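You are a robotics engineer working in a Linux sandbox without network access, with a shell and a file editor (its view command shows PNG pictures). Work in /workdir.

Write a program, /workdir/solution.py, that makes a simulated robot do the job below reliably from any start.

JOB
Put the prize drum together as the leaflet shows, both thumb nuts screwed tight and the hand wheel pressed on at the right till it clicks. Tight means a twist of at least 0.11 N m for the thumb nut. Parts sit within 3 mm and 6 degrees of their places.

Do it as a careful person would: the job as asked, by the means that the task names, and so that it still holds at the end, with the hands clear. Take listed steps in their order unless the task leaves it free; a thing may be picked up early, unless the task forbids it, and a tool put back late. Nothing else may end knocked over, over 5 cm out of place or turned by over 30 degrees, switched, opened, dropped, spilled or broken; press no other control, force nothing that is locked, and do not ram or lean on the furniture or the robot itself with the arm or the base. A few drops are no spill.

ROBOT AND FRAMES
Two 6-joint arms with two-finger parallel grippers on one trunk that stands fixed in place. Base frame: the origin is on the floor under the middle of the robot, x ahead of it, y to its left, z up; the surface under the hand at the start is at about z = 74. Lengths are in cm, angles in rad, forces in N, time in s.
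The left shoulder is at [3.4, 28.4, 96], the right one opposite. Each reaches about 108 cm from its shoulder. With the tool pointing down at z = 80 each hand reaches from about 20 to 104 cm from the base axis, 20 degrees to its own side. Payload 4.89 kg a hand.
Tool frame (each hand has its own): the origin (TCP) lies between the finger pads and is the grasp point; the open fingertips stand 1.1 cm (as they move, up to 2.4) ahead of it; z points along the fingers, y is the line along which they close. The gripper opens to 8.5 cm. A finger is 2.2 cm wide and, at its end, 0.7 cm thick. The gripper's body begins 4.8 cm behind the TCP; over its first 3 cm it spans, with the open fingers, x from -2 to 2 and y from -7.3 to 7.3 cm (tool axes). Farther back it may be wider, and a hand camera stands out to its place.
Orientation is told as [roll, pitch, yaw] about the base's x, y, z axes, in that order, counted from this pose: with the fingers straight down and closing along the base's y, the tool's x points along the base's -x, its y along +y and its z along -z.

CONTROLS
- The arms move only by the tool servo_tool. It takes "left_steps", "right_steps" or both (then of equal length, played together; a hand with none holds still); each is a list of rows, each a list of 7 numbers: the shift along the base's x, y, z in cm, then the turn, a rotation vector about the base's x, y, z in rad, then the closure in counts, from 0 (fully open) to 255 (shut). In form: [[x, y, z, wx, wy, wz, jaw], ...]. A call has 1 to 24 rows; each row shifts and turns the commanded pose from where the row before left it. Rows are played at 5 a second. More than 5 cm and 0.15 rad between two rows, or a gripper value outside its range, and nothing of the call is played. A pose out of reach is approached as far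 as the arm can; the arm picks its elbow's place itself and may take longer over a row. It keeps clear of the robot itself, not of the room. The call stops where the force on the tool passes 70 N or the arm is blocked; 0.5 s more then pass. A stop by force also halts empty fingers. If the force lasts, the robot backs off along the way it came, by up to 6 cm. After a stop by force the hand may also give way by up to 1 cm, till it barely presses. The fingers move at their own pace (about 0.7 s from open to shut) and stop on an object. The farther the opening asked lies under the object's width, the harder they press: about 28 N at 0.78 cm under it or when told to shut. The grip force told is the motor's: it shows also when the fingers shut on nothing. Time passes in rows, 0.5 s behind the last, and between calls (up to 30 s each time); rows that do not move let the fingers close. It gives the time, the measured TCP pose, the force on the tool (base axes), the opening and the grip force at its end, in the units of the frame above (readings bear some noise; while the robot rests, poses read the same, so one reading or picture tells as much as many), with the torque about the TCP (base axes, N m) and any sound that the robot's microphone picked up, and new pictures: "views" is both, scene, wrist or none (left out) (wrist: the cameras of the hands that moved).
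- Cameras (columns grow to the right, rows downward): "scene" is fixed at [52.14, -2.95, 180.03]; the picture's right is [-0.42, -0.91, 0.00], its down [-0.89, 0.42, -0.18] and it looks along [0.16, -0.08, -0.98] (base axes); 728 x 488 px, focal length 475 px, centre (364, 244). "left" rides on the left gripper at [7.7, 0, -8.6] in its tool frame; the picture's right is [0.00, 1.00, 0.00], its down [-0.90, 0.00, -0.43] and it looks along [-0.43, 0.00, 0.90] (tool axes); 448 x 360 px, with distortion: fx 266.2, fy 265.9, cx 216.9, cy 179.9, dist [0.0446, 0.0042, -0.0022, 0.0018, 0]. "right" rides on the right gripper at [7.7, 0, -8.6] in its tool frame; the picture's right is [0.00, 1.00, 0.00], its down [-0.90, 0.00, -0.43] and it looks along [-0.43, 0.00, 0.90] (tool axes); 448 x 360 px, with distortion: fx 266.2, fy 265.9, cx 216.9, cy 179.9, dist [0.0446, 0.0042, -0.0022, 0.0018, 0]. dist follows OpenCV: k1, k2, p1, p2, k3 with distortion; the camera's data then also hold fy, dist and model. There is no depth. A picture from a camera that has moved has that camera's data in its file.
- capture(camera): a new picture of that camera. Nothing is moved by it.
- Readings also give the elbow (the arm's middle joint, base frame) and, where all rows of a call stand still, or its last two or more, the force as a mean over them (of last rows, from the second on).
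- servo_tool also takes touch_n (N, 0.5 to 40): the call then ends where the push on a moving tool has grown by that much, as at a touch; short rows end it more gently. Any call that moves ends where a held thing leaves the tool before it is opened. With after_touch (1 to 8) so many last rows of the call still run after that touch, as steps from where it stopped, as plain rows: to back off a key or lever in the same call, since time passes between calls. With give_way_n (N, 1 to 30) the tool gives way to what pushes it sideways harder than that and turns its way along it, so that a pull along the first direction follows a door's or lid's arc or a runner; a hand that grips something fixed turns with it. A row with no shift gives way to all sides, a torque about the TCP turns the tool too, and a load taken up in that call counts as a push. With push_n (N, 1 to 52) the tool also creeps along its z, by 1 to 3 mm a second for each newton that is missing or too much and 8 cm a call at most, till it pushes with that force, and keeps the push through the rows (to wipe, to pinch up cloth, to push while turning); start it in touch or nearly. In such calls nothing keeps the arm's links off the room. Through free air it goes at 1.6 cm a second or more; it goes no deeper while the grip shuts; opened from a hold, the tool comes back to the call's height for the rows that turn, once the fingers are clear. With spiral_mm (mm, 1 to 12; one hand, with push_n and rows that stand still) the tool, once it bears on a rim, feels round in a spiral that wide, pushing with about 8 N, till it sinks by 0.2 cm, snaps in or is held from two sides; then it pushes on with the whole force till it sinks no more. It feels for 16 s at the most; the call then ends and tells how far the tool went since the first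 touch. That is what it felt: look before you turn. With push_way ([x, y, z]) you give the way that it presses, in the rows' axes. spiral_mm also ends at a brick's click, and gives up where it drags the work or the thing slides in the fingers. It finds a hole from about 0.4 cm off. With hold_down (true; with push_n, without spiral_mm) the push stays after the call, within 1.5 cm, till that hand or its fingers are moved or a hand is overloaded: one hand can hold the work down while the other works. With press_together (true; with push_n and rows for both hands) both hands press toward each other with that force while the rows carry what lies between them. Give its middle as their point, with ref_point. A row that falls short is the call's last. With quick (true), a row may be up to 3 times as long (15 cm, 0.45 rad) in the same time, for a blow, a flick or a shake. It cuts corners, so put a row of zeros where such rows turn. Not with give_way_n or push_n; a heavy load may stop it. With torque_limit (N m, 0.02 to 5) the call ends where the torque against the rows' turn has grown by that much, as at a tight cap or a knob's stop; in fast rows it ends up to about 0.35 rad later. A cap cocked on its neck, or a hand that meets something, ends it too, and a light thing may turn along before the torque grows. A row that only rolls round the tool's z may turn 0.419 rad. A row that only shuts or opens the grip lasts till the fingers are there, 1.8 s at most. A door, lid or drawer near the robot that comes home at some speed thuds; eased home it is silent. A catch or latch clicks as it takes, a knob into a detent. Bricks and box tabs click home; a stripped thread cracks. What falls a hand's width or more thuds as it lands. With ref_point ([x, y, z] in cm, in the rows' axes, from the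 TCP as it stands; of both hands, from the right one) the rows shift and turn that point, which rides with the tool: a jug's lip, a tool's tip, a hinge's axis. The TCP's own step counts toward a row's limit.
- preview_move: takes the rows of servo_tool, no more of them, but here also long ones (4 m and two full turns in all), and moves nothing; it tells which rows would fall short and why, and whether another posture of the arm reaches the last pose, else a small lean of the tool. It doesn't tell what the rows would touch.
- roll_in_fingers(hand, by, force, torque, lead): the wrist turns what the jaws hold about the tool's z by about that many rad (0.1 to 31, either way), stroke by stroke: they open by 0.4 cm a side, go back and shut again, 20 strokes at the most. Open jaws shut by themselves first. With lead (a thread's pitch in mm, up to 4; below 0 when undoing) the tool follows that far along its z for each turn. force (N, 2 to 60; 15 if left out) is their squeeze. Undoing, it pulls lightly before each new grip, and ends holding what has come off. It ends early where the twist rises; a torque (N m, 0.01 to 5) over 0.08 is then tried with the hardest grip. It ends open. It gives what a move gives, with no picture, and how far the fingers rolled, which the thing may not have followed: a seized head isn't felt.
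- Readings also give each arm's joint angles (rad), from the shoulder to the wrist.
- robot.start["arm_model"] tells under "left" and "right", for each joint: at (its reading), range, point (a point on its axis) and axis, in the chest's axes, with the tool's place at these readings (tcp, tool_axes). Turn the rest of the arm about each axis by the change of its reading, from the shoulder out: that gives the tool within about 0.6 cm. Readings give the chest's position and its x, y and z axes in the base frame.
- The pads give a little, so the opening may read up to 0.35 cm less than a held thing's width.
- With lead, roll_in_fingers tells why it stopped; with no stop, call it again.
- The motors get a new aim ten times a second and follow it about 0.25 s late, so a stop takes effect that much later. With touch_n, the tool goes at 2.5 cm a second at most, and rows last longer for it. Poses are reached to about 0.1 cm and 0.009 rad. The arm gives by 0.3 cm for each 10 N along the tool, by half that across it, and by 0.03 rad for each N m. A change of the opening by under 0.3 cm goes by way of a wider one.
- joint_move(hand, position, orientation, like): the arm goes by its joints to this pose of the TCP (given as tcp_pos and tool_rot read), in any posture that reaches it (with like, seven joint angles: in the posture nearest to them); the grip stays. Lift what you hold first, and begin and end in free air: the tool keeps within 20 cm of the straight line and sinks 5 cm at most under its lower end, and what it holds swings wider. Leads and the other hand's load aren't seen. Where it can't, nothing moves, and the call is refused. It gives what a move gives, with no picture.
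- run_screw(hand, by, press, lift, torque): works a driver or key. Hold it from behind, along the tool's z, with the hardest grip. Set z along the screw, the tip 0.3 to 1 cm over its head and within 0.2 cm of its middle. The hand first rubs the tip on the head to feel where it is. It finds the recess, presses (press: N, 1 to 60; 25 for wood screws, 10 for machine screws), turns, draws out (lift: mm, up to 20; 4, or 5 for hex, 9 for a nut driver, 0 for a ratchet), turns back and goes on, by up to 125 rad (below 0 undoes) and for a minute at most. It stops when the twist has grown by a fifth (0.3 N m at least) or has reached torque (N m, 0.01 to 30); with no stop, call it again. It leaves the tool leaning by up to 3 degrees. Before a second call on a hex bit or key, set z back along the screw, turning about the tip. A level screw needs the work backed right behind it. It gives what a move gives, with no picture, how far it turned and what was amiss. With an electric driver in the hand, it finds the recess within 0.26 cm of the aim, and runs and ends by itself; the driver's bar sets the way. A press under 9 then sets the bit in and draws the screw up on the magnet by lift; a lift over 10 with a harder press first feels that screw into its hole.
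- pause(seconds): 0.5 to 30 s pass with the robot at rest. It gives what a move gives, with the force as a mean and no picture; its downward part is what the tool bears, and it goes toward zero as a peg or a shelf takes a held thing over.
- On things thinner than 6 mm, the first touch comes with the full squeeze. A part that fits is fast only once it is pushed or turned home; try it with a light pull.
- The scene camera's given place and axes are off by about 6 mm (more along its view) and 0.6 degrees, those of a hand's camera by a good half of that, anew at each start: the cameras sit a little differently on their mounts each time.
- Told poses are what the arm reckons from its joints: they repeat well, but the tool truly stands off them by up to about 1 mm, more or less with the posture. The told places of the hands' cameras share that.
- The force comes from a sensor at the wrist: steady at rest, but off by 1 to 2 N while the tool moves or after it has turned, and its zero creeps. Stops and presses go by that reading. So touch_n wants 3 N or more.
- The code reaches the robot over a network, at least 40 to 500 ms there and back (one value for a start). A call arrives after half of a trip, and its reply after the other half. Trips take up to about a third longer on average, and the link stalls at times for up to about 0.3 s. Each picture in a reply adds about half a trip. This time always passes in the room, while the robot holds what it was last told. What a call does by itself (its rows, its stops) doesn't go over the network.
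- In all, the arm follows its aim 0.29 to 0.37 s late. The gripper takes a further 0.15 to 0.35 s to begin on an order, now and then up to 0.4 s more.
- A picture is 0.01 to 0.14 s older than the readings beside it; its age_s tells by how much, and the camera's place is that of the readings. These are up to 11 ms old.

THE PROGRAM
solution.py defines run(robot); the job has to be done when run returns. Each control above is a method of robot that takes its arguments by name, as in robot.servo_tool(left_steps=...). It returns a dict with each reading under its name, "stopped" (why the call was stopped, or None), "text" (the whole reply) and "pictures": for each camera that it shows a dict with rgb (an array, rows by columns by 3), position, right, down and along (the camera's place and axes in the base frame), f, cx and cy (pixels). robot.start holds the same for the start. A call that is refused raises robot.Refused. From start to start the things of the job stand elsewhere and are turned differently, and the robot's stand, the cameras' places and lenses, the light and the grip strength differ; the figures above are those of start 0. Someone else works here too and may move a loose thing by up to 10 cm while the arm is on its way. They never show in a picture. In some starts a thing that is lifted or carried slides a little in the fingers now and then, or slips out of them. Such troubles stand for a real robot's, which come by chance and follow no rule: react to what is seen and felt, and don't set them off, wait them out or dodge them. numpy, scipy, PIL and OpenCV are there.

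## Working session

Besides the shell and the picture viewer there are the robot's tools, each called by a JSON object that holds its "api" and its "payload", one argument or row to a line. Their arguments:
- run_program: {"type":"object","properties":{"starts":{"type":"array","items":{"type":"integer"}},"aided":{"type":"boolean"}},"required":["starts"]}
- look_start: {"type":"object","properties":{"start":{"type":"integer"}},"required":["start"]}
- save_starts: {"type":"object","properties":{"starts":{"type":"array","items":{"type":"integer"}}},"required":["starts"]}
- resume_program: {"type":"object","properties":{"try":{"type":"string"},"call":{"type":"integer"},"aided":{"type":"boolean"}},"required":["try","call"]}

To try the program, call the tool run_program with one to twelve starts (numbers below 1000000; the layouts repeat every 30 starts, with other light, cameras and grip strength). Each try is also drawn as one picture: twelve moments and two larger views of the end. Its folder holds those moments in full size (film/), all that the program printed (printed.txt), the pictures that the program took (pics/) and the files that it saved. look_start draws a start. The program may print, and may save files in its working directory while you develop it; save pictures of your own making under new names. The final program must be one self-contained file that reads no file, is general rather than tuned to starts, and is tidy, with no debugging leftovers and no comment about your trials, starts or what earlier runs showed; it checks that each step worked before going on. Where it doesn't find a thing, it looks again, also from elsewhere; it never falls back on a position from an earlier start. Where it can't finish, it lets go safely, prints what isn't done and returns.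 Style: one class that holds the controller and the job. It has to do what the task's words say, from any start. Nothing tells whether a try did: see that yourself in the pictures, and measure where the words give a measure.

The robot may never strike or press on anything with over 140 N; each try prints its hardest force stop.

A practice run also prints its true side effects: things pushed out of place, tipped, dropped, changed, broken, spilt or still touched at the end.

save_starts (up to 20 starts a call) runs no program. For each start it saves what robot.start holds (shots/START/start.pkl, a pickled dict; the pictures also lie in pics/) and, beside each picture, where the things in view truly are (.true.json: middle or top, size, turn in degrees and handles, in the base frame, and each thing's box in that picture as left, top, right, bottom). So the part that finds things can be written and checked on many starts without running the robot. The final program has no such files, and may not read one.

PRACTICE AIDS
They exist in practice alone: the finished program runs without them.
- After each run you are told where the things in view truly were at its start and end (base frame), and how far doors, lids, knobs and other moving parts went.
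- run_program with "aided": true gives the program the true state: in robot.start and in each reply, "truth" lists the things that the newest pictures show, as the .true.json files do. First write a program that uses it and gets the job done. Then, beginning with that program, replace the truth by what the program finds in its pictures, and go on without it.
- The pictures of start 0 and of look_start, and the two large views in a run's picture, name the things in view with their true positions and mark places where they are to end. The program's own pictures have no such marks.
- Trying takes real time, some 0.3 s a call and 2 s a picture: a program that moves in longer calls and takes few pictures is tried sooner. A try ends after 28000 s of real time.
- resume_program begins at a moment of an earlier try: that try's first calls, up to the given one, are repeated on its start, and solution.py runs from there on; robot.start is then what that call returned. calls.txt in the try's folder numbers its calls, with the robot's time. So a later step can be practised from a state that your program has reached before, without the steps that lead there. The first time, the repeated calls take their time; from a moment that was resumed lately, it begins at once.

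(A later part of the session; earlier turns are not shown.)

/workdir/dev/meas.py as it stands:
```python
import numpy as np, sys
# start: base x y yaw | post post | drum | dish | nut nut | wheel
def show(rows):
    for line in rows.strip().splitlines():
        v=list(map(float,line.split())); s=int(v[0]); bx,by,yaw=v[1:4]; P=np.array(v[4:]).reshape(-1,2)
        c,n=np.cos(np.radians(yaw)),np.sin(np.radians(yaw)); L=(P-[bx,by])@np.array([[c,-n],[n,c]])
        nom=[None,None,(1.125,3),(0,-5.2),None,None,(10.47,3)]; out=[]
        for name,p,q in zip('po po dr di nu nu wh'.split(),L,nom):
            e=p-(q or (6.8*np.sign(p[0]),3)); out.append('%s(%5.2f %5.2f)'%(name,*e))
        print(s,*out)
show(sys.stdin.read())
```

View /workdir/runs/037_start226/film.png

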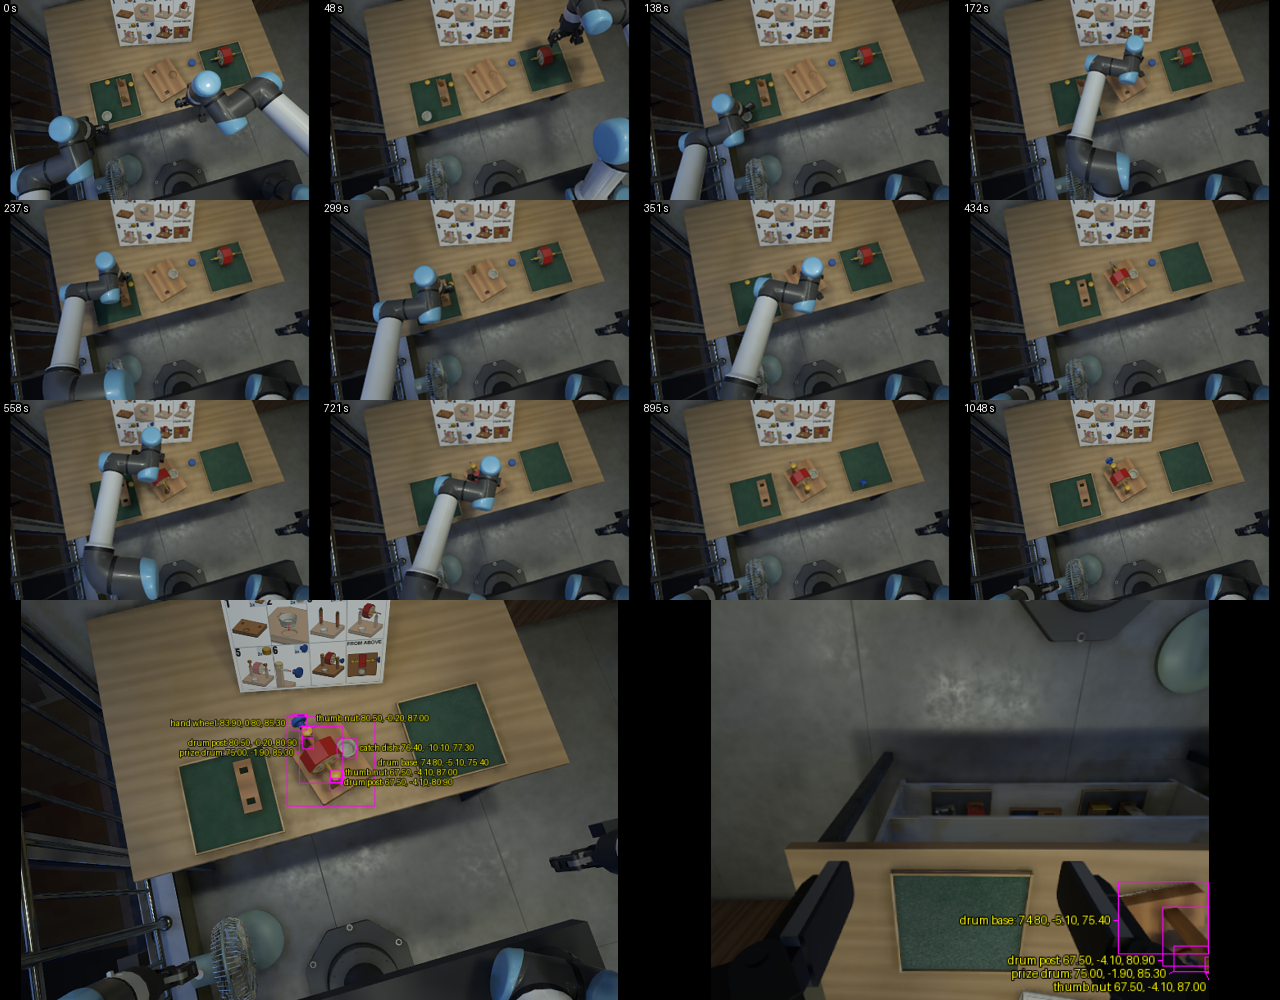

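{"api": "run_program", "payload": {
  "starts": [235,236,237,238,239,240,241,242,243,244,245,246]
}}

```text
start 235: the program ran to its end; ended at 800 s after 297 calls; force stops 0; side effects: none; picture: runs/038_start235/film.png
truly, at the start (base frame, cm): drum base middle [71.7, -10.6, 75.4], turned 89.0 degrees; drum post middle [69.5, 11.6, 80.9], turned 2.0 degrees; drum post middle [78.5, 11.9, 80.9], turned 2.0 degrees; prize drum middle [75.2, -47.5, 79.6], turned 148.0 degrees; catch dish middle [55.9, -5.5, 75.1], turned 119.0 degrees; thumb nut middle [70.9, 20.0, 75.7], turned 18.0 degrees; thumb nut middle [63.7, 8.9, 75.7], turned -166.0 degrees; hand wheel middle [57.0, -19.1, 75.4], turned -92.0 degrees; drum post tray middle [71.9, 17.2, 75.2], turned -88.0 degrees; drum wheel tray middle [70.8, -46.4, 74.7], turned -95.0 degrees
truly, at the end (base frame, cm): drum base middle [71.7, -10.6, 75.4], turned 89.0 degrees; drum post middle [68.8, -3.7, 81.0], turned 89.0 degrees; drum post middle [68.6, -17.4, 81.0], turned -91.0 degrees; prize drum middle [68.7, -9.6, 85.3], turned -2.0 degrees; catch dish middle [76.9, -10.7, 77.3], turned 116.0 degrees; thumb nut middle [68.6, -17.5, 87.0], turned 76.0 degrees; thumb nut middle [68.8, -3.7, 87.0], turned -117.0 degrees; hand wheel middle [68.9, -0.3, 85.3], turned -1.0 degrees
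The prize drum is put together.

start 236: the program ran to its end; ended at 1531 s after 557 calls; force stops 0; side effects: none; picture: runs/038_start236/film.png
truly, at the start (base frame, cm): drum base middle [73.7, -17.4, 75.4], turned -85.0 degrees; drum post middle [62.7, 13.9, 80.9], turned 7.0 degrees; drum post middle [71.6, 15.0, 80.9], turned 7.0 degrees; prize drum middle [68.7, -45.1, 79.6], turned 144.0 degrees; catch dish middle [58.3, -2.9, 75.1], turned 43.0 degrees; thumb nut middle [66.2, 28.2, 75.7], turned -146.0 degrees; thumb nut middle [52.4, 27.1, 75.7], turned 86.0 degrees; hand wheel middle [54.8, -39.5, 76.2], turned -178.0 degrees; drum post tray middle [64.5, 19.7, 75.2], turned -83.0 degrees; drum wheel tray middle [64.4, -43.9, 74.7], turned -97.0 degrees; prize drum leaflet middle [98.5, -13.5, 87.3], turned -95.0 degrees
truly, at the end (base frame, cm): drum base middle [73.7, -17.4, 75.4], turned -85.0 degrees; drum post middle [76.0, -10.3, 81.0], turned 95.0 degrees; drum post middle [77.3, -23.9, 81.0], turned -85.0 degrees; prize drum middle [76.8, -18.4, 85.3], turned 5.0 degrees; catch dish middle [68.5, -17.9, 77.3], turned 49.0 degrees; thumb nut middle [77.3, -24.0, 87.0], turned -107.0 degrees; hand wheel middle [77.6, -27.7, 85.3], turned 5.0 degrees; drum wheel tray middle [64.4, -43.9, 74.7], turned -97.0 degrees
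truly, parts that move: fan dial turns from 0 (shut) to 70 (open) degrees: 0 at the start, 0 to 0 on the way, 0 at the end; fan rotor turns from 0 (shut) to 360 (open) degrees: -0 at the start, -0 to -0 on the way, -0 at the end
Setback with the dish in the recess: the dish lies where no hand can take it.
Setback with the right post in its socket: the post has slipped in the fingers.
Setback with the hand wheel pressed on: the fingers met something on their way to the wheel.
Setback with the hand wheel pressed on: the wheel has slipped in the fingers.
The prize drum is put together.

start 237: the program ran to its end; ended at 828 s after 311 calls; force stops 0; side effects: none; picture: runs/038_start237/film.png
truly, at the start (base frame, cm): drum base middle [63.4, -11.6, 75.4], turned -152.0 degrees; drum post middle [60.4, 12.0, 80.9], turned -4.0 degrees; drum post middle [69.4, 11.3, 80.9], turned -4.0 degrees; prize drum middle [69.0, -47.5, 79.6], turned 144.0 degrees; catch dish middle [54.0, 25.9, 75.9], turned -104.0 degrees; thumb nut middle [78.7, 12.0, 74.9], turned 55.0 degrees; thumb nut middle [67.6, 27.2, 75.7], turned -135.0 degrees; hand wheel middle [50.6, -39.4, 75.4], turned 18.0 degrees; drum post tray middle [63.3, 17.3, 75.2], turned -94.0 degrees; drum wheel tray middle [64.7, -46.1, 74.7], turned -100.0 degrees; prize drum leaflet middle [98.7, -14.7, 87.3], turned -89.0 degrees
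truly, at the end (base frame, cm): drum base middle [63.4, -11.6, 75.4], turned -152.0 degrees; drum post middle [58.8, -17.4, 80.9], turned 28.0 degrees; drum post middle [70.9, -11.0, 81.0], turned 28.0 degrees; prize drum middle [63.8, -14.7, 85.3], turned -62.0 degrees; catch dish middle [61.0, -6.9, 77.3], turned -107.0 degrees; thumb nut middle [58.8, -17.4, 87.0], turned 53.0 degrees; thumb nut middle [71.0, -11.0, 87.0], turned -39.0 degrees; hand wheel middle [55.5, -19.0, 85.3], turned 118.0 degrees; drum wheel tray middle [64.7, -46.1, 74.7], turned -100.0 degrees
The prize drum is put together.

start 238: the program ran to its end; ended at 826 s after 310 calls; force stops 0; side effects: none; picture: runs/038_start238/film.png
truly, at the start (base frame, cm): drum base middle [59.6, -1.6, 75.4], turned -25.0 degrees; drum post middle [56.5, 20.7, 80.9], turned 2.0 degrees; drum post middle [65.5, 20.9, 80.9], turned 2.0 degrees; prize drum middle [67.2, -32.2, 79.6], turned 153.0 degrees; catch dish middle [50.7, 35.7, 75.9], turned 10.0 degrees; thumb nut middle [69.9, 24.5, 75.7], turned -53.0 degrees; thumb nut middle [64.1, 33.9, 75.7], turned -114.0 degrees; hand wheel middle [45.7, -30.5, 75.4], turned -15.0 degrees; drum post tray middle [58.9, 26.2, 75.2], turned -88.0 degrees; drum wheel tray middle [62.7, -31.5, 74.7], turned -91.0 degrees; prize drum leaflet middle [90.7, -1.1, 87.3], turned -97.0 degrees
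truly, at the end (base frame, cm): drum base middle [59.6, -1.6, 75.4], turned -25.0 degrees; drum post middle [67.1, -1.8, 81.0], turned -25.0 degrees; drum post middle [54.7, 4.0, 81.0], turned -25.0 degrees; prize drum middle [61.9, 0.6, 85.3], turned 65.0 degrees; catch dish middle [57.4, -6.3, 77.3], turned 14.0 degrees; thumb nut middle [54.6, 4.1, 87.0], turned -46.0 degrees; thumb nut middle [67.2, -1.8, 87.0], turned -104.0 degrees; hand wheel middle [70.4, -3.3, 85.3], turned 65.0 degrees; drum post tray middle [58.9, 26.2, 75.2], turned -88.0 degrees; drum wheel tray middle [62.7, -31.5, 74.7], turned -91.0 degrees
The prize drum is put together.

start 239: the program ran to its end; ended at 1085 s after 381 calls; force stops 0; side effects: none; picture: runs/038_start239/film.png
truly, at the start (base frame, cm): drum base middle [66.3, -10.9, 75.4], turned -5.0 degrees; drum post middle [60.2, 13.6, 80.9], turned -9.0 degrees; drum post middle [69.0, 12.1, 80.9], turned -9.0 degrees; prize drum middle [70.1, -43.6, 79.6], turned 174.0 degrees; catch dish middle [62.6, 28.4, 75.9], turned -105.0 degrees; thumb nut middle [73.0, 25.3, 75.7], turned -6.0 degrees; thumb nut middle [58.8, 20.9, 75.7], turned -164.0 degrees; hand wheel middle [56.2, -39.0, 76.2], turned 75.0 degrees; drum post tray middle [63.5, 18.6, 75.2], turned -99.0 degrees; drum wheel tray middle [65.6, -44.1, 74.7], turned -76.0 degrees
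truly, at the end (base frame, cm): drum base middle [66.3, -10.9, 75.4], turned -5.0 degrees; drum post middle [59.7, -7.3, 80.9], turned -5.0 degrees; drum post middle [73.3, -8.4, 80.9], turned -5.0 degrees; prize drum middle [67.7, -7.9, 85.3], turned -95.0 degrees; catch dish middle [65.9, -16.0, 77.3], turned -92.0 degrees; thumb nut middle [59.7, -7.3, 87.0], turned -10.0 degrees; thumb nut middle [73.3, -8.4, 87.0], turned 123.0 degrees; hand wheel middle [77.1, -8.7, 85.3], turned 85.0 degrees
Setback with the dish in the recess: the fingers missed the dish.
The prize drum is put together.

start 240: the program ran to its end; ended at 865 s after 315 calls; force stops 0; side effects: none; picture: runs/038_start240/film.png
truly, at the start (base frame, cm): drum base middle [72.6, -17.1, 75.4], turned -54.0 degrees; drum post middle [70.9, 7.0, 80.9], turned -4.0 degrees; drum post middle [79.9, 6.4, 80.9], turned -4.0 degrees; prize drum middle [81.4, -48.2, 79.6], turned 152.0 degrees; catch dish middle [69.6, 22.1, 75.9], turned 26.0 degrees; thumb nut middle [84.8, 21.4, 75.7], turned -3.0 degrees; thumb nut middle [78.4, 10.7, 75.7], turned -25.0 degrees; hand wheel middle [61.2, -52.3, 75.6], turned 105.0 degrees; drum post tray middle [73.7, 12.3, 75.2], turned -94.0 degrees; drum wheel tray middle [76.9, -47.5, 74.7], turned -92.0 degrees
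truly, at the end (base frame, cm): drum base middle [72.6, -17.1, 75.4], turned -54.0 degrees; drum post middle [79.0, -20.8, 80.9], turned -54.0 degrees; drum post middle [70.9, -9.8, 81.0], turned -54.0 degrees; prize drum middle [75.7, -16.3, 85.3], turned 37.0 degrees; catch dish middle [68.4, -20.2, 77.3], turned 17.0 degrees; thumb nut middle [70.9, -9.7, 87.0], turned -6.0 degrees; thumb nut middle [79.0, -20.8, 87.0], turned -9.0 degrees; hand wheel middle [81.2, -23.8, 85.3], turned -144.0 degrees
The prize drum is put together.

start 241: the program ran to its end; ended at 840 s after 325 calls; force stops 0; side effects: none; picture: runs/038_start241/film.png
truly, at the start (base frame, cm): drum base middle [73.4, -10.3, 75.4], turned -87.0 degrees; drum post middle [61.4, 19.6, 80.9], turned 0.0 degrees; drum post middle [70.4, 19.6, 80.9], turned 0.0 degrees; prize drum middle [68.1, -37.2, 79.6], turned 152.0 degrees; catch dish middle [70.2, 7.1, 75.1], turned 17.0 degrees; thumb nut middle [63.3, 31.3, 75.7], turned -136.0 degrees; thumb nut middle [60.5, 25.5, 75.7], turned 119.0 degrees; hand wheel middle [59.7, -30.7, 76.2], turned -141.0 degrees; drum post tray middle [63.9, 25.1, 75.2], turned -90.0 degrees; drum wheel tray middle [63.7, -36.1, 74.7], turned -96.0 degrees; prize drum leaflet middle [97.9, -5.7, 87.3], turned -99.0 degrees
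truly, at the end (base frame, cm): drum base middle [73.4, -10.3, 75.4], turned -87.0 degrees; drum post middle [76.8, -16.9, 80.9], turned 93.0 degrees; drum post middle [76.0, -3.3, 80.9], turned -87.0 degrees; prize drum middle [76.5, -11.2, 85.3], turned 3.0 degrees; catch dish middle [68.2, -10.6, 77.3], turned 21.0 degrees; thumb nut middle [76.0, -3.3, 87.0], turned 174.0 degrees; thumb nut middle [76.8, -16.9, 87.0], turned 139.0 degrees; hand wheel middle [77.0, -20.5, 85.3], turned -177.0 degrees; drum wheel tray middle [63.7, -36.1, 74.7], turned -96.0 degrees
The prize drum is put together.

start 242: the program ran to its end; ended at 904 s after 347 calls; force stops 0; side effects: none; picture: runs/038_start242/film.png
truly, at the start (base frame, cm): drum base middle [63.8, -16.8, 75.4], turned 93.0 degrees; drum post middle [64.7, 12.6, 80.9], turned 2.0 degrees; drum post middle [73.7, 12.9, 80.9], turned 2.0 degrees; prize drum middle [69.5, -47.4, 79.6], turned 139.0 degrees; catch dish middle [46.8, 1.0, 75.1], turned -11.0 degrees; thumb nut middle [73.4, 24.2, 75.7], turned -109.0 degrees; thumb nut middle [64.3, 28.0, 75.7], turned -72.0 degrees; hand wheel middle [50.9, -43.5, 75.4], turned 146.0 degrees; drum post tray middle [67.0, 18.2, 75.2], turned -88.0 degrees; drum wheel tray middle [65.3, -45.7, 74.7], turned -105.0 degrees; prize drum leaflet middle [98.9, -15.4, 87.3], turned -89.0 degrees
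truly, at the end (base frame, cm): drum base middle [63.8, -16.8, 75.4], turned 93.0 degrees; drum post middle [60.5, -10.2, 80.9], turned 93.0 degrees; drum post middle [61.2, -23.8, 81.0], turned -87.0 degrees; prize drum middle [60.7, -15.9, 85.3], turned 3.0 degrees; catch dish middle [69.0, -16.5, 77.3], turned -9.0 degrees; thumb nut middle [60.5, -10.1, 87.0], turned -165.0 degrees; thumb nut middle [61.2, -24.0, 87.0], turned 71.0 degrees; hand wheel middle [60.2, -6.6, 85.3], turned 3.0 degrees
The prize drum is put together.

start 243: the program ran to its end; ended at 814 s after 311 calls; force stops 0; side effects: none; picture: runs/038_start243/film.png
truly, at the start (base frame, cm): drum base middle [69.2, -16.1, 75.4], turned 101.0 degrees; drum post middle [62.5, 12.0, 80.9], turned 0.0 degrees; drum post middle [71.5, 12.0, 80.9], turned 0.0 degrees; prize drum middle [71.7, -44.3, 79.6], turned 163.0 degrees; catch dish middle [49.2, 0.1, 75.1], turned -139.0 degrees; thumb nut middle [81.1, 9.1, 74.9], turned 19.0 degrees; thumb nut middle [69.1, 7.0, 75.7], turned -130.0 degrees; hand wheel middle [51.4, -33.7, 75.4], turned 84.0 degrees; drum post tray middle [65.0, 17.5, 75.2], turned -90.0 degrees; drum wheel tray middle [67.2, -44.4, 74.7], turned -81.0 degrees
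truly, at the end (base frame, cm): drum base middle [69.2, -16.1, 75.4], turned 101.0 degrees; drum post middle [67.6, -23.4, 81.0], turned -79.0 degrees; drum post middle [65.0, -10.1, 80.9], turned 101.0 degrees; prize drum middle [66.1, -15.6, 85.3], turned 11.0 degrees; catch dish middle [74.3, -15.1, 77.3], turned -142.0 degrees; thumb nut middle [65.0, -10.0, 87.0], turned -24.0 degrees; thumb nut middle [67.6, -23.5, 87.0], turned -114.0 degrees; hand wheel middle [64.3, -6.4, 85.3], turned 11.0 degrees
The prize drum is put together.

start 244: the program ran to its end; ended at 762 s after 306 calls; force stops 0; side effects: none; picture: runs/038_start244/film.png
truly, at the start (base frame, cm): drum base middle [53.1, -4.1, 75.4], turned 17.0 degrees; drum post middle [54.0, 19.2, 80.9], turned -5.0 degrees; drum post middle [62.9, 18.4, 80.9], turned -5.0 degrees; prize drum middle [61.2, -40.9, 79.6], turned 164.0 degrees; catch dish middle [55.8, 33.4, 75.9], turned 28.0 degrees; thumb nut middle [49.1, 23.8, 75.7], turned 14.0 degrees; thumb nut middle [47.4, 31.8, 75.7], turned -100.0 degrees; hand wheel middle [47.8, -20.7, 75.4], turned 129.0 degrees; drum post tray middle [57.0, 24.5, 75.2], turned -95.0 degrees; prize drum leaflet middle [89.4, -10.2, 87.3], turned -78.0 degrees; drum wheel tray middle [56.7, -41.1, 74.7], turned -80.0 degrees
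truly, at the end (base frame, cm): drum base middle [53.1, -4.1, 75.4], turned 17.0 degrees; drum post middle [58.7, 0.7, 80.9], turned 17.0 degrees; drum post middle [45.7, -3.2, 81.0], turned 17.0 degrees; prize drum middle [53.3, -0.9, 85.3], turned 107.0 degrees; catch dish middle [54.6, -9.1, 77.3], turned 29.0 degrees; thumb nut middle [45.6, -3.2, 87.0], turned 96.0 degrees; thumb nut middle [58.8, 0.8, 87.0], turned -96.0 degrees; hand wheel middle [62.2, 1.7, 85.3], turned 107.0 degrees; drum wheel tray middle [56.7, -41.1, 74.7], turned -80.0 degrees; drum post tray middle [57.0, 24.5, 75.2], turned -95.0 degrees
The prize drum is put together.

start 245: the program ran to its end; ended at 780 s after 313 calls; force stops 0; side effects: none; picture: runs/038_start245/film.png
truly, at the start (base frame, cm): drum base middle [65.3, -11.5, 75.4], turned -135.0 degrees; drum post middle [64.2, 14.4, 80.9], turned -11.0 degrees; drum post middle [73.0, 12.6, 80.9], turned -11.0 degrees; prize drum middle [70.5, -45.4, 79.6], turned 143.0 degrees; catch dish middle [58.3, 17.5, 75.9], turned 3.0 degrees; thumb nut middle [76.2, 17.0, 75.7], turned 39.0 degrees; thumb nut middle [63.5, 29.9, 75.7], turned -9.0 degrees; hand wheel middle [63.1, -35.7, 76.2], turned -65.0 degrees; drum post tray middle [67.7, 19.3, 75.2], turned -101.0 degrees; drum wheel tray middle [66.4, -43.5, 74.7], turned -107.0 degrees
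truly, at the end (base frame, cm): drum base middle [65.3, -11.5, 75.4], turned -135.0 degrees; drum post middle [62.6, -18.5, 81.0], turned 45.0 degrees; drum post middle [72.3, -8.8, 81.0], turned 45.0 degrees; prize drum middle [66.6, -14.5, 85.3], turned -45.0 degrees; catch dish middle [61.6, -7.9, 77.3], turned 3.0 degrees; thumb nut middle [62.5, -18.6, 87.0], turned 39.0 degrees; thumb nut middle [72.3, -8.7, 87.0], turned -1.0 degrees; hand wheel middle [60.0, -21.1, 85.3], turned -45.0 degrees
The prize drum is put together.

start 246: the program ran to its end; ended at 1046 s after 399 calls; force stops 0; side effects: none; picture: runs/038_start246/film.png
truly, at the start (base frame, cm): drum base middle [67.4, -10.9, 75.4], turned 142.0 degrees; drum post middle [61.9, 15.8, 80.9], turned -10.0 degrees; drum post middle [70.8, 14.2, 80.9], turned -10.0 degrees; prize drum middle [69.1, -44.4, 79.6], turned 153.0 degrees; catch dish middle [56.3, 22.5, 75.9], turned 37.0 degrees; thumb nut middle [76.4, 25.5, 75.7], turned -115.0 degrees; thumb nut middle [66.6, 27.7, 75.7], turned -124.0 degrees; hand wheel middle [61.5, -27.8, 75.4], turned 161.0 degrees; drum post tray middle [65.4, 20.7, 75.2], turned -100.0 degrees; drum wheel tray middle [64.6, -43.7, 74.7], turned -90.0 degrees
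truly, at the end (base frame, cm): drum base middle [67.4, -10.9, 75.4], turned 142.0 degrees; drum post middle [71.0, -17.5, 81.0], turned -38.0 degrees; drum post middle [60.1, -9.1, 81.0], turned -38.0 degrees; prize drum middle [64.6, -12.6, 85.3], turned 52.0 degrees; catch dish middle [70.6, -6.8, 77.3], turned 29.0 degrees; thumb nut middle [60.1, -9.1, 87.0], turned -119.0 degrees; thumb nut middle [71.1, -17.5, 87.0], turned -111.0 degrees; hand wheel middle [57.2, -6.9, 85.3], turned -128.0 degrees; drum wheel tray middle [64.6, -43.7, 74.7], turned -90.0 degrees
Setback with the left thumb nut screwed tight: the fingers met something on their way to the nut.
Setback with the left thumb nut screwed tight: the fingers met something on their way to the nut.
The prize drum is put together.
```

View /workdir/runs/038_start236/film.png

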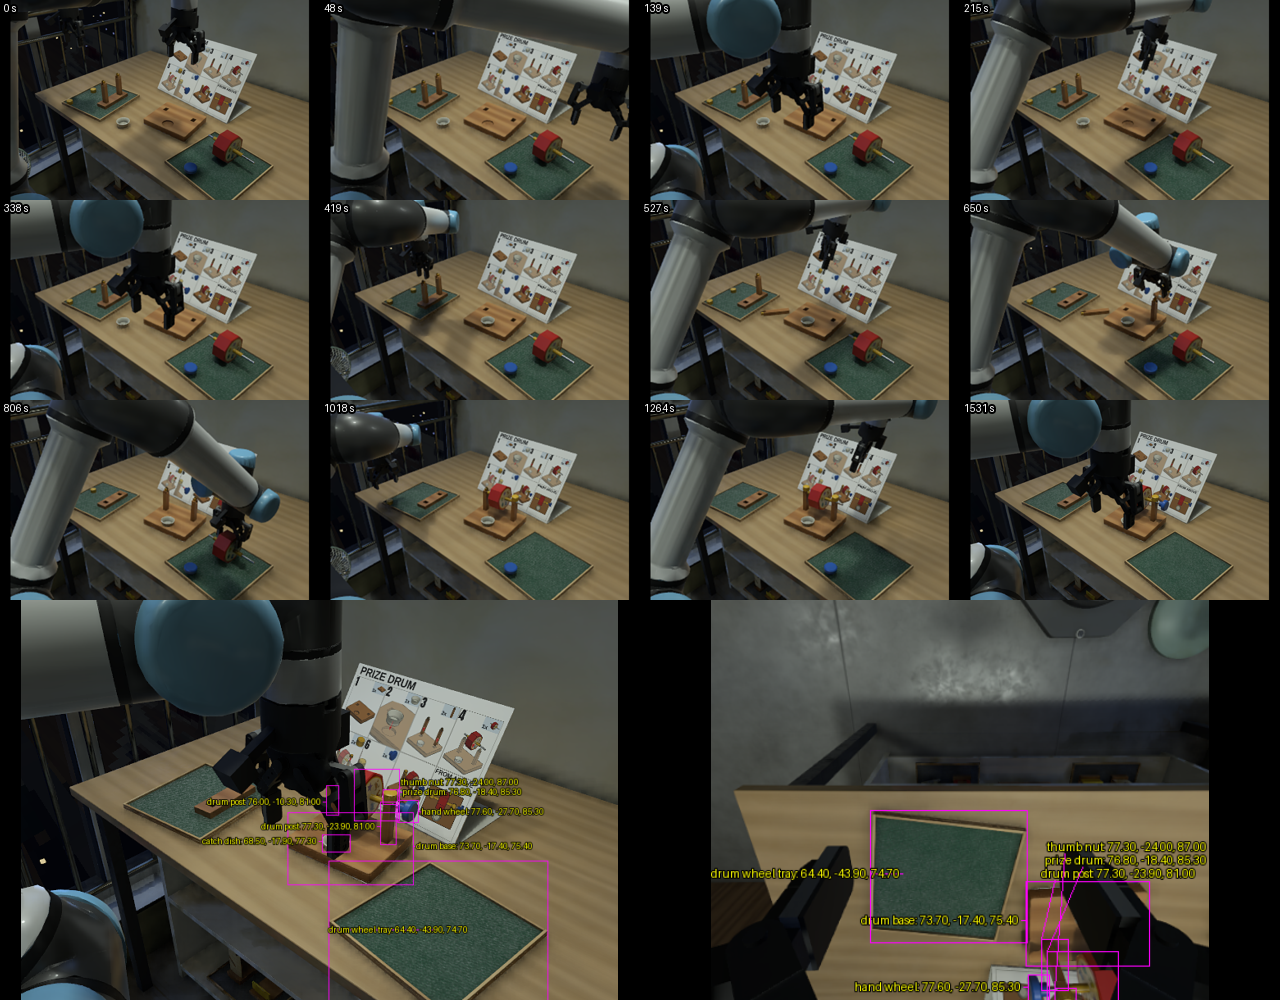

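```bash
cd /workdir && python dev/meas.py <<'EOF'
235 71.7 -10.6 89 68.8 -3.7 68.6 -17.4 68.7 -9.6 76.9 -10.7 68.6 -17.5 68.8 -3.7 68.9 -0.3
236 73.7 -17.4 -85 76.0 -10.3 77.3 -23.9 76.8 -18.4 68.5 -17.9 77.3 -24.0 77.3 -24.0 77.6 -27.7
237 63.4 -11.6 -152 58.8 -17.4 70.9 -11.0 63.8 -14.7 61.0 -6.9 58.8 -17.4 71.0 -11.0 55.5 -19.0
238 59.6 -1.6 -25 67.1 -1.8 54.7 4.0 61.9 0.6 57.4 -6.3 54.6 4.1 67.2 -1.8 70.4 -3.3
239 66.3 -10.9 -5 59.7 -7.3 73.3 -8.4 67.7 -7.9 65.9 -16.0 59.7 -7.3 73.3 -8.4 77.1 -8.7
240 72.6 -17.1 -54 79.0 -20.8 70.9 -9.8 75.7 -16.3 68.4 -20.2 70.9 -9.7 79.0 -20.8 81.2 -23.8
241 73.4 -10.3 -87 76.8 -16.9 76.0 -3.3 76.5 -11.2 68.2 -10.6 76.0 -3.3 76.8 -16.9 77.0 -20.5
242 63.8 -16.8 93 60.5 -10.2 61.2 -23.8 60.7 -15.9 69.0 -16.5 60.5 -10.1 61.2 -24.0 60.2 -6.6
243 69.2 -16.1 101 67.6 -23.4 65.0 -10.1 66.1 -15.6 74.3 -15.1 65.0 -10.0 67.6 -23.5 64.3 -6.4
244 53.1 -4.1 17 58.7 0.7 45.7 -3.2 53.3 -0.9 54.6 -9.1 45.6 -3.2 58.8 0.8 62.2 1.7
245 65.3 -11.5 -135 62.6 -18.5 72.3 -8.8 66.6 -14.5 61.6 -7.9 62.5 -18.6 72.3 -8.7 60.0 -21.1
246 67.4 -10.9 142 71.0 -17.5 60.1 -9.1 64.6 -12.6 70.6 -6.8 60.1 -9.1 71.1 -17.5 57.2 -6.9
EOF
for d in runs/038_*; do echo -n "$(grep -c roll_in $d/calls.txt) "; done; echo; ls runs/038_start236/film; ls runs/038_start236/pics | grep png | tr '\n' ' '; grep 'roll\|capture' runs/038_start236/calls.txt runs/038_start246/calls.txt | cut -c15-
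```

```text
235 po( 0.05  0.02) po(-0.05 -0.02) dr(-0.18  0.02) di(-0.01 -0.00) nu(-0.15 -0.02) nu( 0.05  0.02) wh(-0.22 -0.02)
236 po(-0.07 -0.09) po(-0.01  0.02) dr( 0.14  0.00) di( 0.04 -0.02) nu( 0.09  0.01) nu( 0.09  0.01) wh( 0.13 -0.01)
237 po(-0.02 -0.04) po(-0.10 -0.01) dr(-0.02 -0.08) di(-0.09 -0.08) nu(-0.02 -0.04) nu(-0.19  0.04) wh(-0.02 -0.18)
238 po( 0.08 -0.01) po(-0.01  0.00) dr( 0.03 -0.03) di(-0.01  0.01) nu(-0.14  0.05) nu( 0.17  0.03) wh( 0.04  0.02)
239 po(-0.09  0.01) po(-0.04  0.10) dr( 0.01  0.11) di( 0.05  0.08) nu(-0.09  0.01) nu(-0.04  0.10) wh( 0.10  0.13)
240 po(-0.04  0.00) po(-0.11 -0.08) dr( 0.05 -0.02) di( 0.04 -0.02) nu(-0.19 -0.03) nu(-0.04  0.00) wh( 0.01  0.02)
241 po(-0.03  0.05) po(-0.05 -0.04) dr(-0.06  0.05) di( 0.03 -0.01) nu(-0.05 -0.04) nu(-0.03  0.05) wh(-0.10  0.06)
242 po(-0.04 -0.05) po(-0.05 -0.04) dr(-0.06  0.05) di( 0.03 -0.01) nu( 0.06 -0.06) nu(-0.25 -0.03) wh(-0.10  0.06)
243 po(-0.06 -0.04) po(-0.11 -0.02) dr(-0.04 -0.05) di( 0.01  0.00) nu(-0.01 -0.04) nu(-0.16 -0.02) wh(-0.01 -0.04)
244 po(-0.04 -0.05) po(-0.01  0.02) dr( 0.00  0.00) di(-0.03 -0.02) nu(-0.11  0.05) nu( 0.08  0.02) wh(-0.07 -0.11)
245 po( 0.06  0.04) po(-0.06  0.04) dr( 0.08  0.04) di( 0.07  0.04) nu( 0.20  0.04) nu(-0.13 -0.03) wh( 0.07  0.04)
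246 po(-0.10 -0.02) po( 0.06  0.08) dr( 0.03  0.06) di( 0.00 -0.00) nu( 0.06  0.08) nu(-0.18 -0.08) wh( 0.03  0.13)
4 4 4 4 4 4 4 4 4 4 4 4 
00_0s.png
01_48s.png
02_139s.png
03_215s.png
04_338s.png
05_419s.png
06_527s.png
07_650s.png
08_806s.png
09_1018s.png
10_1264s.png
11_1531s.png
000_left.png 000_right.png 000_scene.png 011_scene.png 017_right.png 023_right.png 029_right.png 035_right.png 045_left.png 051_scene.png 057_right.png 063_right.png 069_right.png 079_left.png 089_right.png 095_right.png 113_right.png 122_right.png 127_right.png 152_scene.png 158_right.png 163_right.png 169_right.png 179_left.png 186_right.png 192_right.png 208_right.png 218_right.png 223_right.png 228_right.png 246_right.png 260_right.png 275_right.png 284_right.png 287_right.png 305_right.png 314_right.png 321_right.png 338_right.png 347_right.png 349_right.png 368_right.png 375_right.png 390_right.png 398_right.png 400_right.png 417_right.png 420_right.png 433_scene.png 435_right.png 439_right.png 444_right.png 453_left.png 463_right.png 469_right.png 490_scene.png 495_right.png 500_right.png 505_right.png 512_left.png 522_right.png 527_right.png 543_right.png 556_right.png 573_right.png 586_right.png 591_right.png 236/calls.txt:9 15.1 s capture
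236/calls.txt:42 179.5 s capture
236/calls.txt:133 451.4 s capture
236/calls.txt:331 964.5 s roll_in_fingers
236/calls.txt:332 1002.6 s roll_in_fingers
236/calls.txt:377 1123.4 s roll_in_fingers
236/calls.txt:378 1162.6 s roll_in_fingers
236/calls.txt:398 1200.3 s capture
236/calls.txt:454 1314.8 s capture
246/calls.txt:9 15.1 s capture
246/calls.txt:199 501.6 s roll_in_fingers
246/calls.txt:200 539.1 s roll_in_fingers
246/calls.txt:228 604.4 s capture
246/calls.txt:311 782.9 s capture
246/calls.txt:350 914.6 s roll_in_fingers
246/calls.txt:351 952.4 s roll_in_fingers
```

```bash
cd /workdir && ls runs/038_start246/pics | grep png | tr '\n' ' ' && python - <<'EOF'
from PIL import Image
import glob
def sheet(fs,out,w=448,h=360,cols=3):
    S=Image.new('RGB',(w*cols,h*((len(fs)+cols-1)//cols)))
    for i,f in enumerate(fs): S.paste(Image.open(f).convert('RGB').resize((w,h)),(i%cols*w,i//cols*h))
    S.save(out)
sheet(['runs/038_start236/pics/%s.png'%n for n in ('469_right','522_right','591_right')],'v/s236.png')
EOF
```

```text
000_left.png 000_right.png 000_scene.png 011_scene.png 017_right.png 023_right.png 034_left.png 040_left.png 059_left.png 068_left.png 074_left.png 093_left.png 103_left.png 109_left.png 129_left.png 139_left.png 150_right.png 168_right.png 178_right.png 189_left.png 207_left.png 215_left.png 219_left.png 235_left.png 246_right.png 261_scene.png 266_right.png 271_right.png 281_left.png 290_right.png 300_left.png 315_left.png 323_left.png 334_right.png 348_scene.png 351_right.png 356_right.png 366_left.png 372_right.png 375_right.png 395_right.png 401_right.png 419_right.png 433_right.png 436_right.png 
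```

View /workdir/v/s236.png

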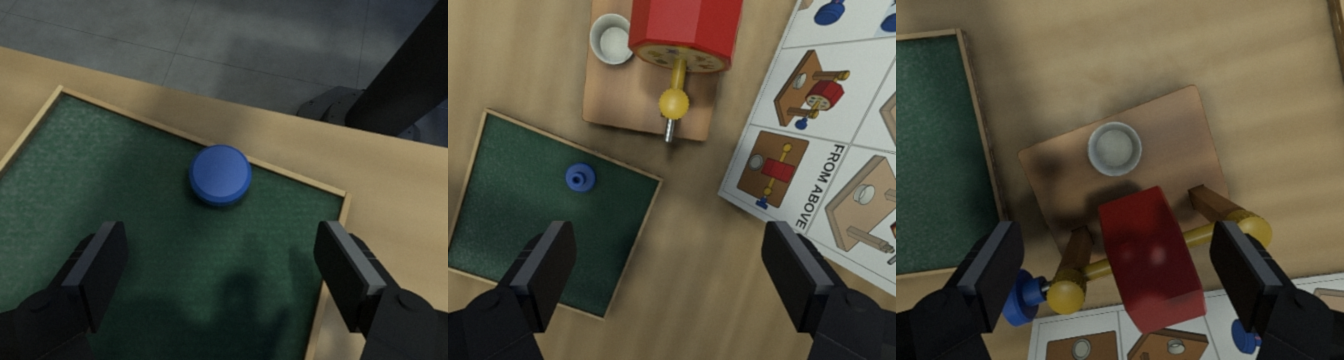

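View /workdir/runs/038_start246/film.png

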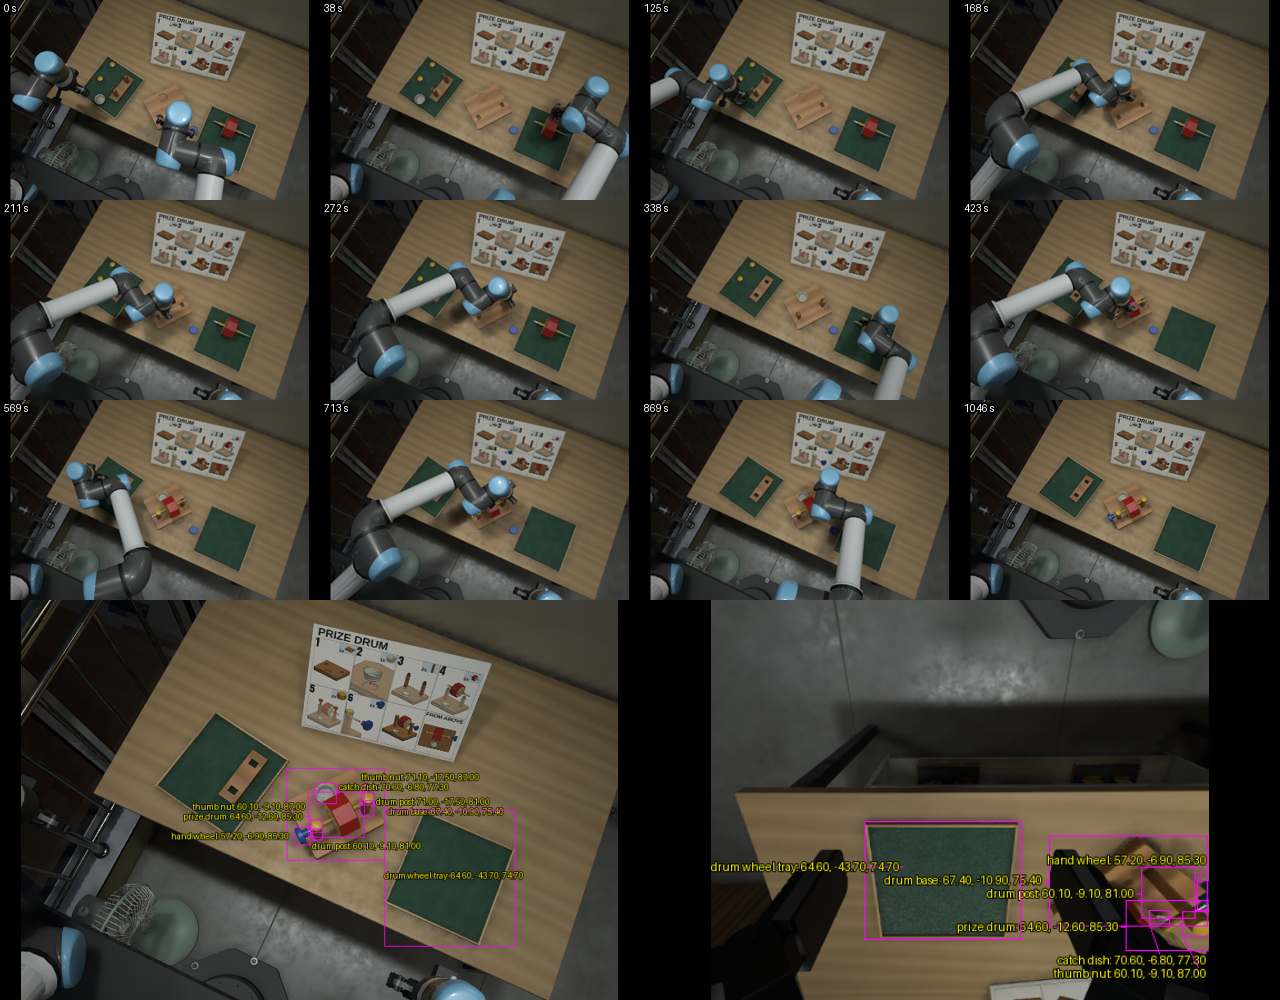

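```bash
cd /workdir && awk '($2>570 && $2<606) || ($2>745 && $2<785)' runs/038_start246/calls.txt | cut -d' ' -f1,2 | tr '\n' ';'; cat > solution.py <<'EOF'
def run(robot):
    print(robot.start["text"][:900])
EOF
```

```text
212 570.9;213 572.0;214 573.4;215 575.8;216 576.9;217 577.9;218 579.0;219 583.5;220 585.2;221 587.5;222 593.2;223 598.9;224 600.8;225 601.9;226 603.0;227 604.1;228 604.4;291 745.9;292 747.0;293 752.5;294 753.6;295 754.7;296 755.8;297 757.1;298 758.7;299 759.9;300 762.2;301 763.3;302 764.4;303 765.5;304 770.0;305 771.8;306 773.5;307 779.2;308 780.3;309 781.4;310 782.5;311 782.9;
```

{"api": "resume_program", "payload": {
  "try": "038_start246",
  "call": 304
}}

```text
start 246: the program ran to its end; ended at 770 s after 0 calls; force stops 0; side effects: none; picture: runs/039_start246/film.png
truly, at the start (base frame, cm): drum base middle [67.4, -10.9, 75.4], turned 142.0 degrees; drum post middle [61.9, 15.8, 80.9], turned -10.0 degrees; drum post middle [70.8, 14.2, 80.9], turned -10.0 degrees; prize drum middle [69.1, -44.4, 79.6], turned 153.0 degrees; catch dish middle [56.3, 22.5, 75.9], turned 37.0 degrees; thumb nut middle [76.4, 25.5, 75.7], turned -115.0 degrees; thumb nut middle [66.6, 27.7, 75.7], turned -124.0 degrees; hand wheel middle [61.5, -27.8, 75.4], turned 161.0 degrees; drum post tray middle [65.4, 20.7, 75.2], turned -100.0 degrees; drum wheel tray middle [64.6, -43.7, 74.7], turned -90.0 degrees
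truly, at the end (base frame, cm): drum base middle [67.4, -10.9, 75.4], turned 142.0 degrees; drum post middle [70.9, -17.4, 80.9], turned -38.0 degrees; drum post middle [60.2, -9.1, 80.9], turned -37.0 degrees; prize drum middle [64.7, -12.6, 85.3], turned 52.0 degrees; catch dish middle [70.6, -6.8, 77.3], turned 29.0 degrees; thumb nut middle [60.2, -9.1, 87.0], turned -119.0 degrees; thumb nut middle [70.9, -17.4, 87.4], turned -118.0 degrees; hand wheel middle [61.5, -27.8, 75.4], turned 161.0 degrees; prize drum leaflet middle [99.4, -11.5, 87.3], turned -80.0 degrees; drum wheel tray middle [64.6, -43.7, 74.7], turned -90.0 degrees; drum post tray middle [65.4, 20.7, 75.2], turned -100.0 degrees
t: 770.0
left_tcp_pos: [34.97, 37.96, 108.04]
left_tool_rot: [0.002, 0.004, 0.0]
left_contact_force: [0.7, -0.3, 0.5]
left_ft_torque: [0.03, 0.11, -0.01]
left_gripper_width: 8.51
left_grasp_force: 0.0
left_joint angles: [-0.335, -0.574, 0.0, 2.129, 1.552, 1.573, -0.335]
left_elbow: [-15.61, 33.8, 131.69]
right_tcp_pos: [70.95, -17.57, 89.19]
right_tool_rot: [-0.002, -0.002, 1.434]
right_contact_force: [-0.2, 0.2, 0.1]
right_ft_torque: [-0.03, -0.03, 0.01]
right_gripper_width: 4.31
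right_grasp_force: 0.1
right_joint angles: [0.166, 0.579, 0.0, 1.473, 2.054, 1.571, -1.269]
right_elbow: [28.92, -37.51, 131.61]
right joints allow a turn about the tool's z of: [4.189, -1.745]
chest position: [0.01, 0.01, 96.01]
chest axes: [[1.0, 0.0, 0.0], [0.0, 1.0, 0.0], [0.0, 0.0, 1.0]]
```

```bash
cd /workdir && cp dev/final_v2.py solution.py && cmp solution.py runs/038_start246/solution.py && echo restored; grep -h ' [rl] 5 ' runs/036*/log.txt | grep -v 'w 4.1\|snap' | awk '{print $7,$8,$9}' | tr -d 'F()' | awk '{printf "%s ", $3}' | tr ' ' '\n' | sort -n | awk '{a[NR]=$1} END{print NR, a[1], a[2], a[int(NR/2)], a[NR-1], a[NR]}'
```

```text
restored
103 -0.6 -0.5 0.3 1.0 1.3
```

```bash
cd /workdir && cat > solution.py <<'EOF'
def run(robot):
    s = robot.start
    print("start", s["t"], s["right_contact_force"], s["right_tcp_pos"], s["right_gripper_width"], s["stopped"])
    jaw = int((8.52 - 4.3) * 30)
    def go(rows, **k):
        r = robot.servo_tool(right_steps=rows, **k)
        print(len(rows), k, r["t"], r["right_contact_force"], r["right_tcp_pos"], r["stopped"])
    go([[0, 0, -7 / 18, 0, 0, 0, jaw]] * 18, touch_n=5)
    go([[0, 0, 7 / 4, 0, 0, 0, jaw]] * 4)
    for _ in range(3):
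        go([[0, 0, 0, 0, 0, 0, 0]])
        go([[0, 0, 0, 0, 0, 0, jaw]])
        go([[0, 0, 0, 0, 0, 0, jaw]])
EOF
```

```text
(no output)
```

{"api": "resume_program", "payload": {
  "try": "038_start246",
  "call": 303
}}

```text
start 246: the program ran to its end; ended at 786 s after 11 calls; force stops 0; side effects: none; picture: runs/040_start246/film.png
truly, at the start (base frame, cm): drum base middle [67.4, -10.9, 75.4], turned 142.0 degrees; drum post middle [61.9, 15.8, 80.9], turned -10.0 degrees; drum post middle [70.8, 14.2, 80.9], turned -10.0 degrees; prize drum middle [69.1, -44.4, 79.6], turned 153.0 degrees; catch dish middle [56.3, 22.5, 75.9], turned 37.0 degrees; thumb nut middle [76.4, 25.5, 75.7], turned -115.0 degrees; thumb nut middle [66.6, 27.7, 75.7], turned -124.0 degrees; hand wheel middle [61.5, -27.8, 75.4], turned 161.0 degrees; drum post tray middle [65.4, 20.7, 75.2], turned -100.0 degrees; drum wheel tray middle [64.6, -43.7, 74.7], turned -90.0 degrees
truly, at the end (base frame, cm): drum base middle [67.4, -10.9, 75.4], turned 142.0 degrees; drum post middle [70.9, -17.4, 80.9], turned -38.0 degrees; drum post middle [60.2, -9.1, 80.9], turned -37.0 degrees; prize drum middle [64.7, -12.6, 85.3], turned 52.0 degrees; catch dish middle [70.6, -6.8, 77.3], turned 29.0 degrees; thumb nut middle [60.2, -9.1, 87.0], turned -119.0 degrees; thumb nut middle [70.9, -17.4, 87.4], turned -118.0 degrees; hand wheel middle [61.5, -27.8, 75.4], turned 161.0 degrees; prize drum leaflet middle [99.4, -11.5, 87.3], turned -80.0 degrees; drum wheel tray middle [64.6, -43.7, 74.7], turned -90.0 degrees; drum post tray middle [65.4, 20.7, 75.2], turned -100.0 degrees
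start 765.5 [1.8, -0.1, -5.3] [70.95, -17.34, 96.18] 4.31 None
18 {'touch_n': 5} 770.0 [-0.3, 0.1, 0.0] [70.95, -17.36, 89.19] None
4 {} 771.8 [-0.1, 0.0, -0.2] [70.94, -17.38, 96.22] None
1 {} 773.5 [0.1, 0.3, -0.1] [70.95, -17.37, 96.21] None
1 {} 775.4 [-0.1, 0.4, 0.0] [70.95, -17.37, 96.21] None
1 {} 776.5 [-0.3, 0.2, -0.3] [70.95, -17.37, 96.21] None
1 {} 778.4 [0.1, 0.0, -0.3] [70.95, -17.37, 96.21] None
1 {} 780.2 [-0.1, -0.2, -0.3] [70.95, -17.37, 96.22] None
1 {} 781.3 [-0.2, -0.1, -0.4] [70.95, -17.37, 96.22] None
1 {} 783.0 [-0.1, 0.2, -0.2] [70.95, -17.37, 96.22] None
1 {} 784.7 [-0.3, 0.1, -0.4] [70.95, -17.37, 96.22] None
1 {} 785.8 [-0.2, 0.0, -0.2] [70.95, -17.37, 96.22] None
```

```bash
cd /workdir && cp dev/final_v2.py solution.py && cmp solution.py runs/038_start246/solution.py && echo restored
```

```text
restored
```

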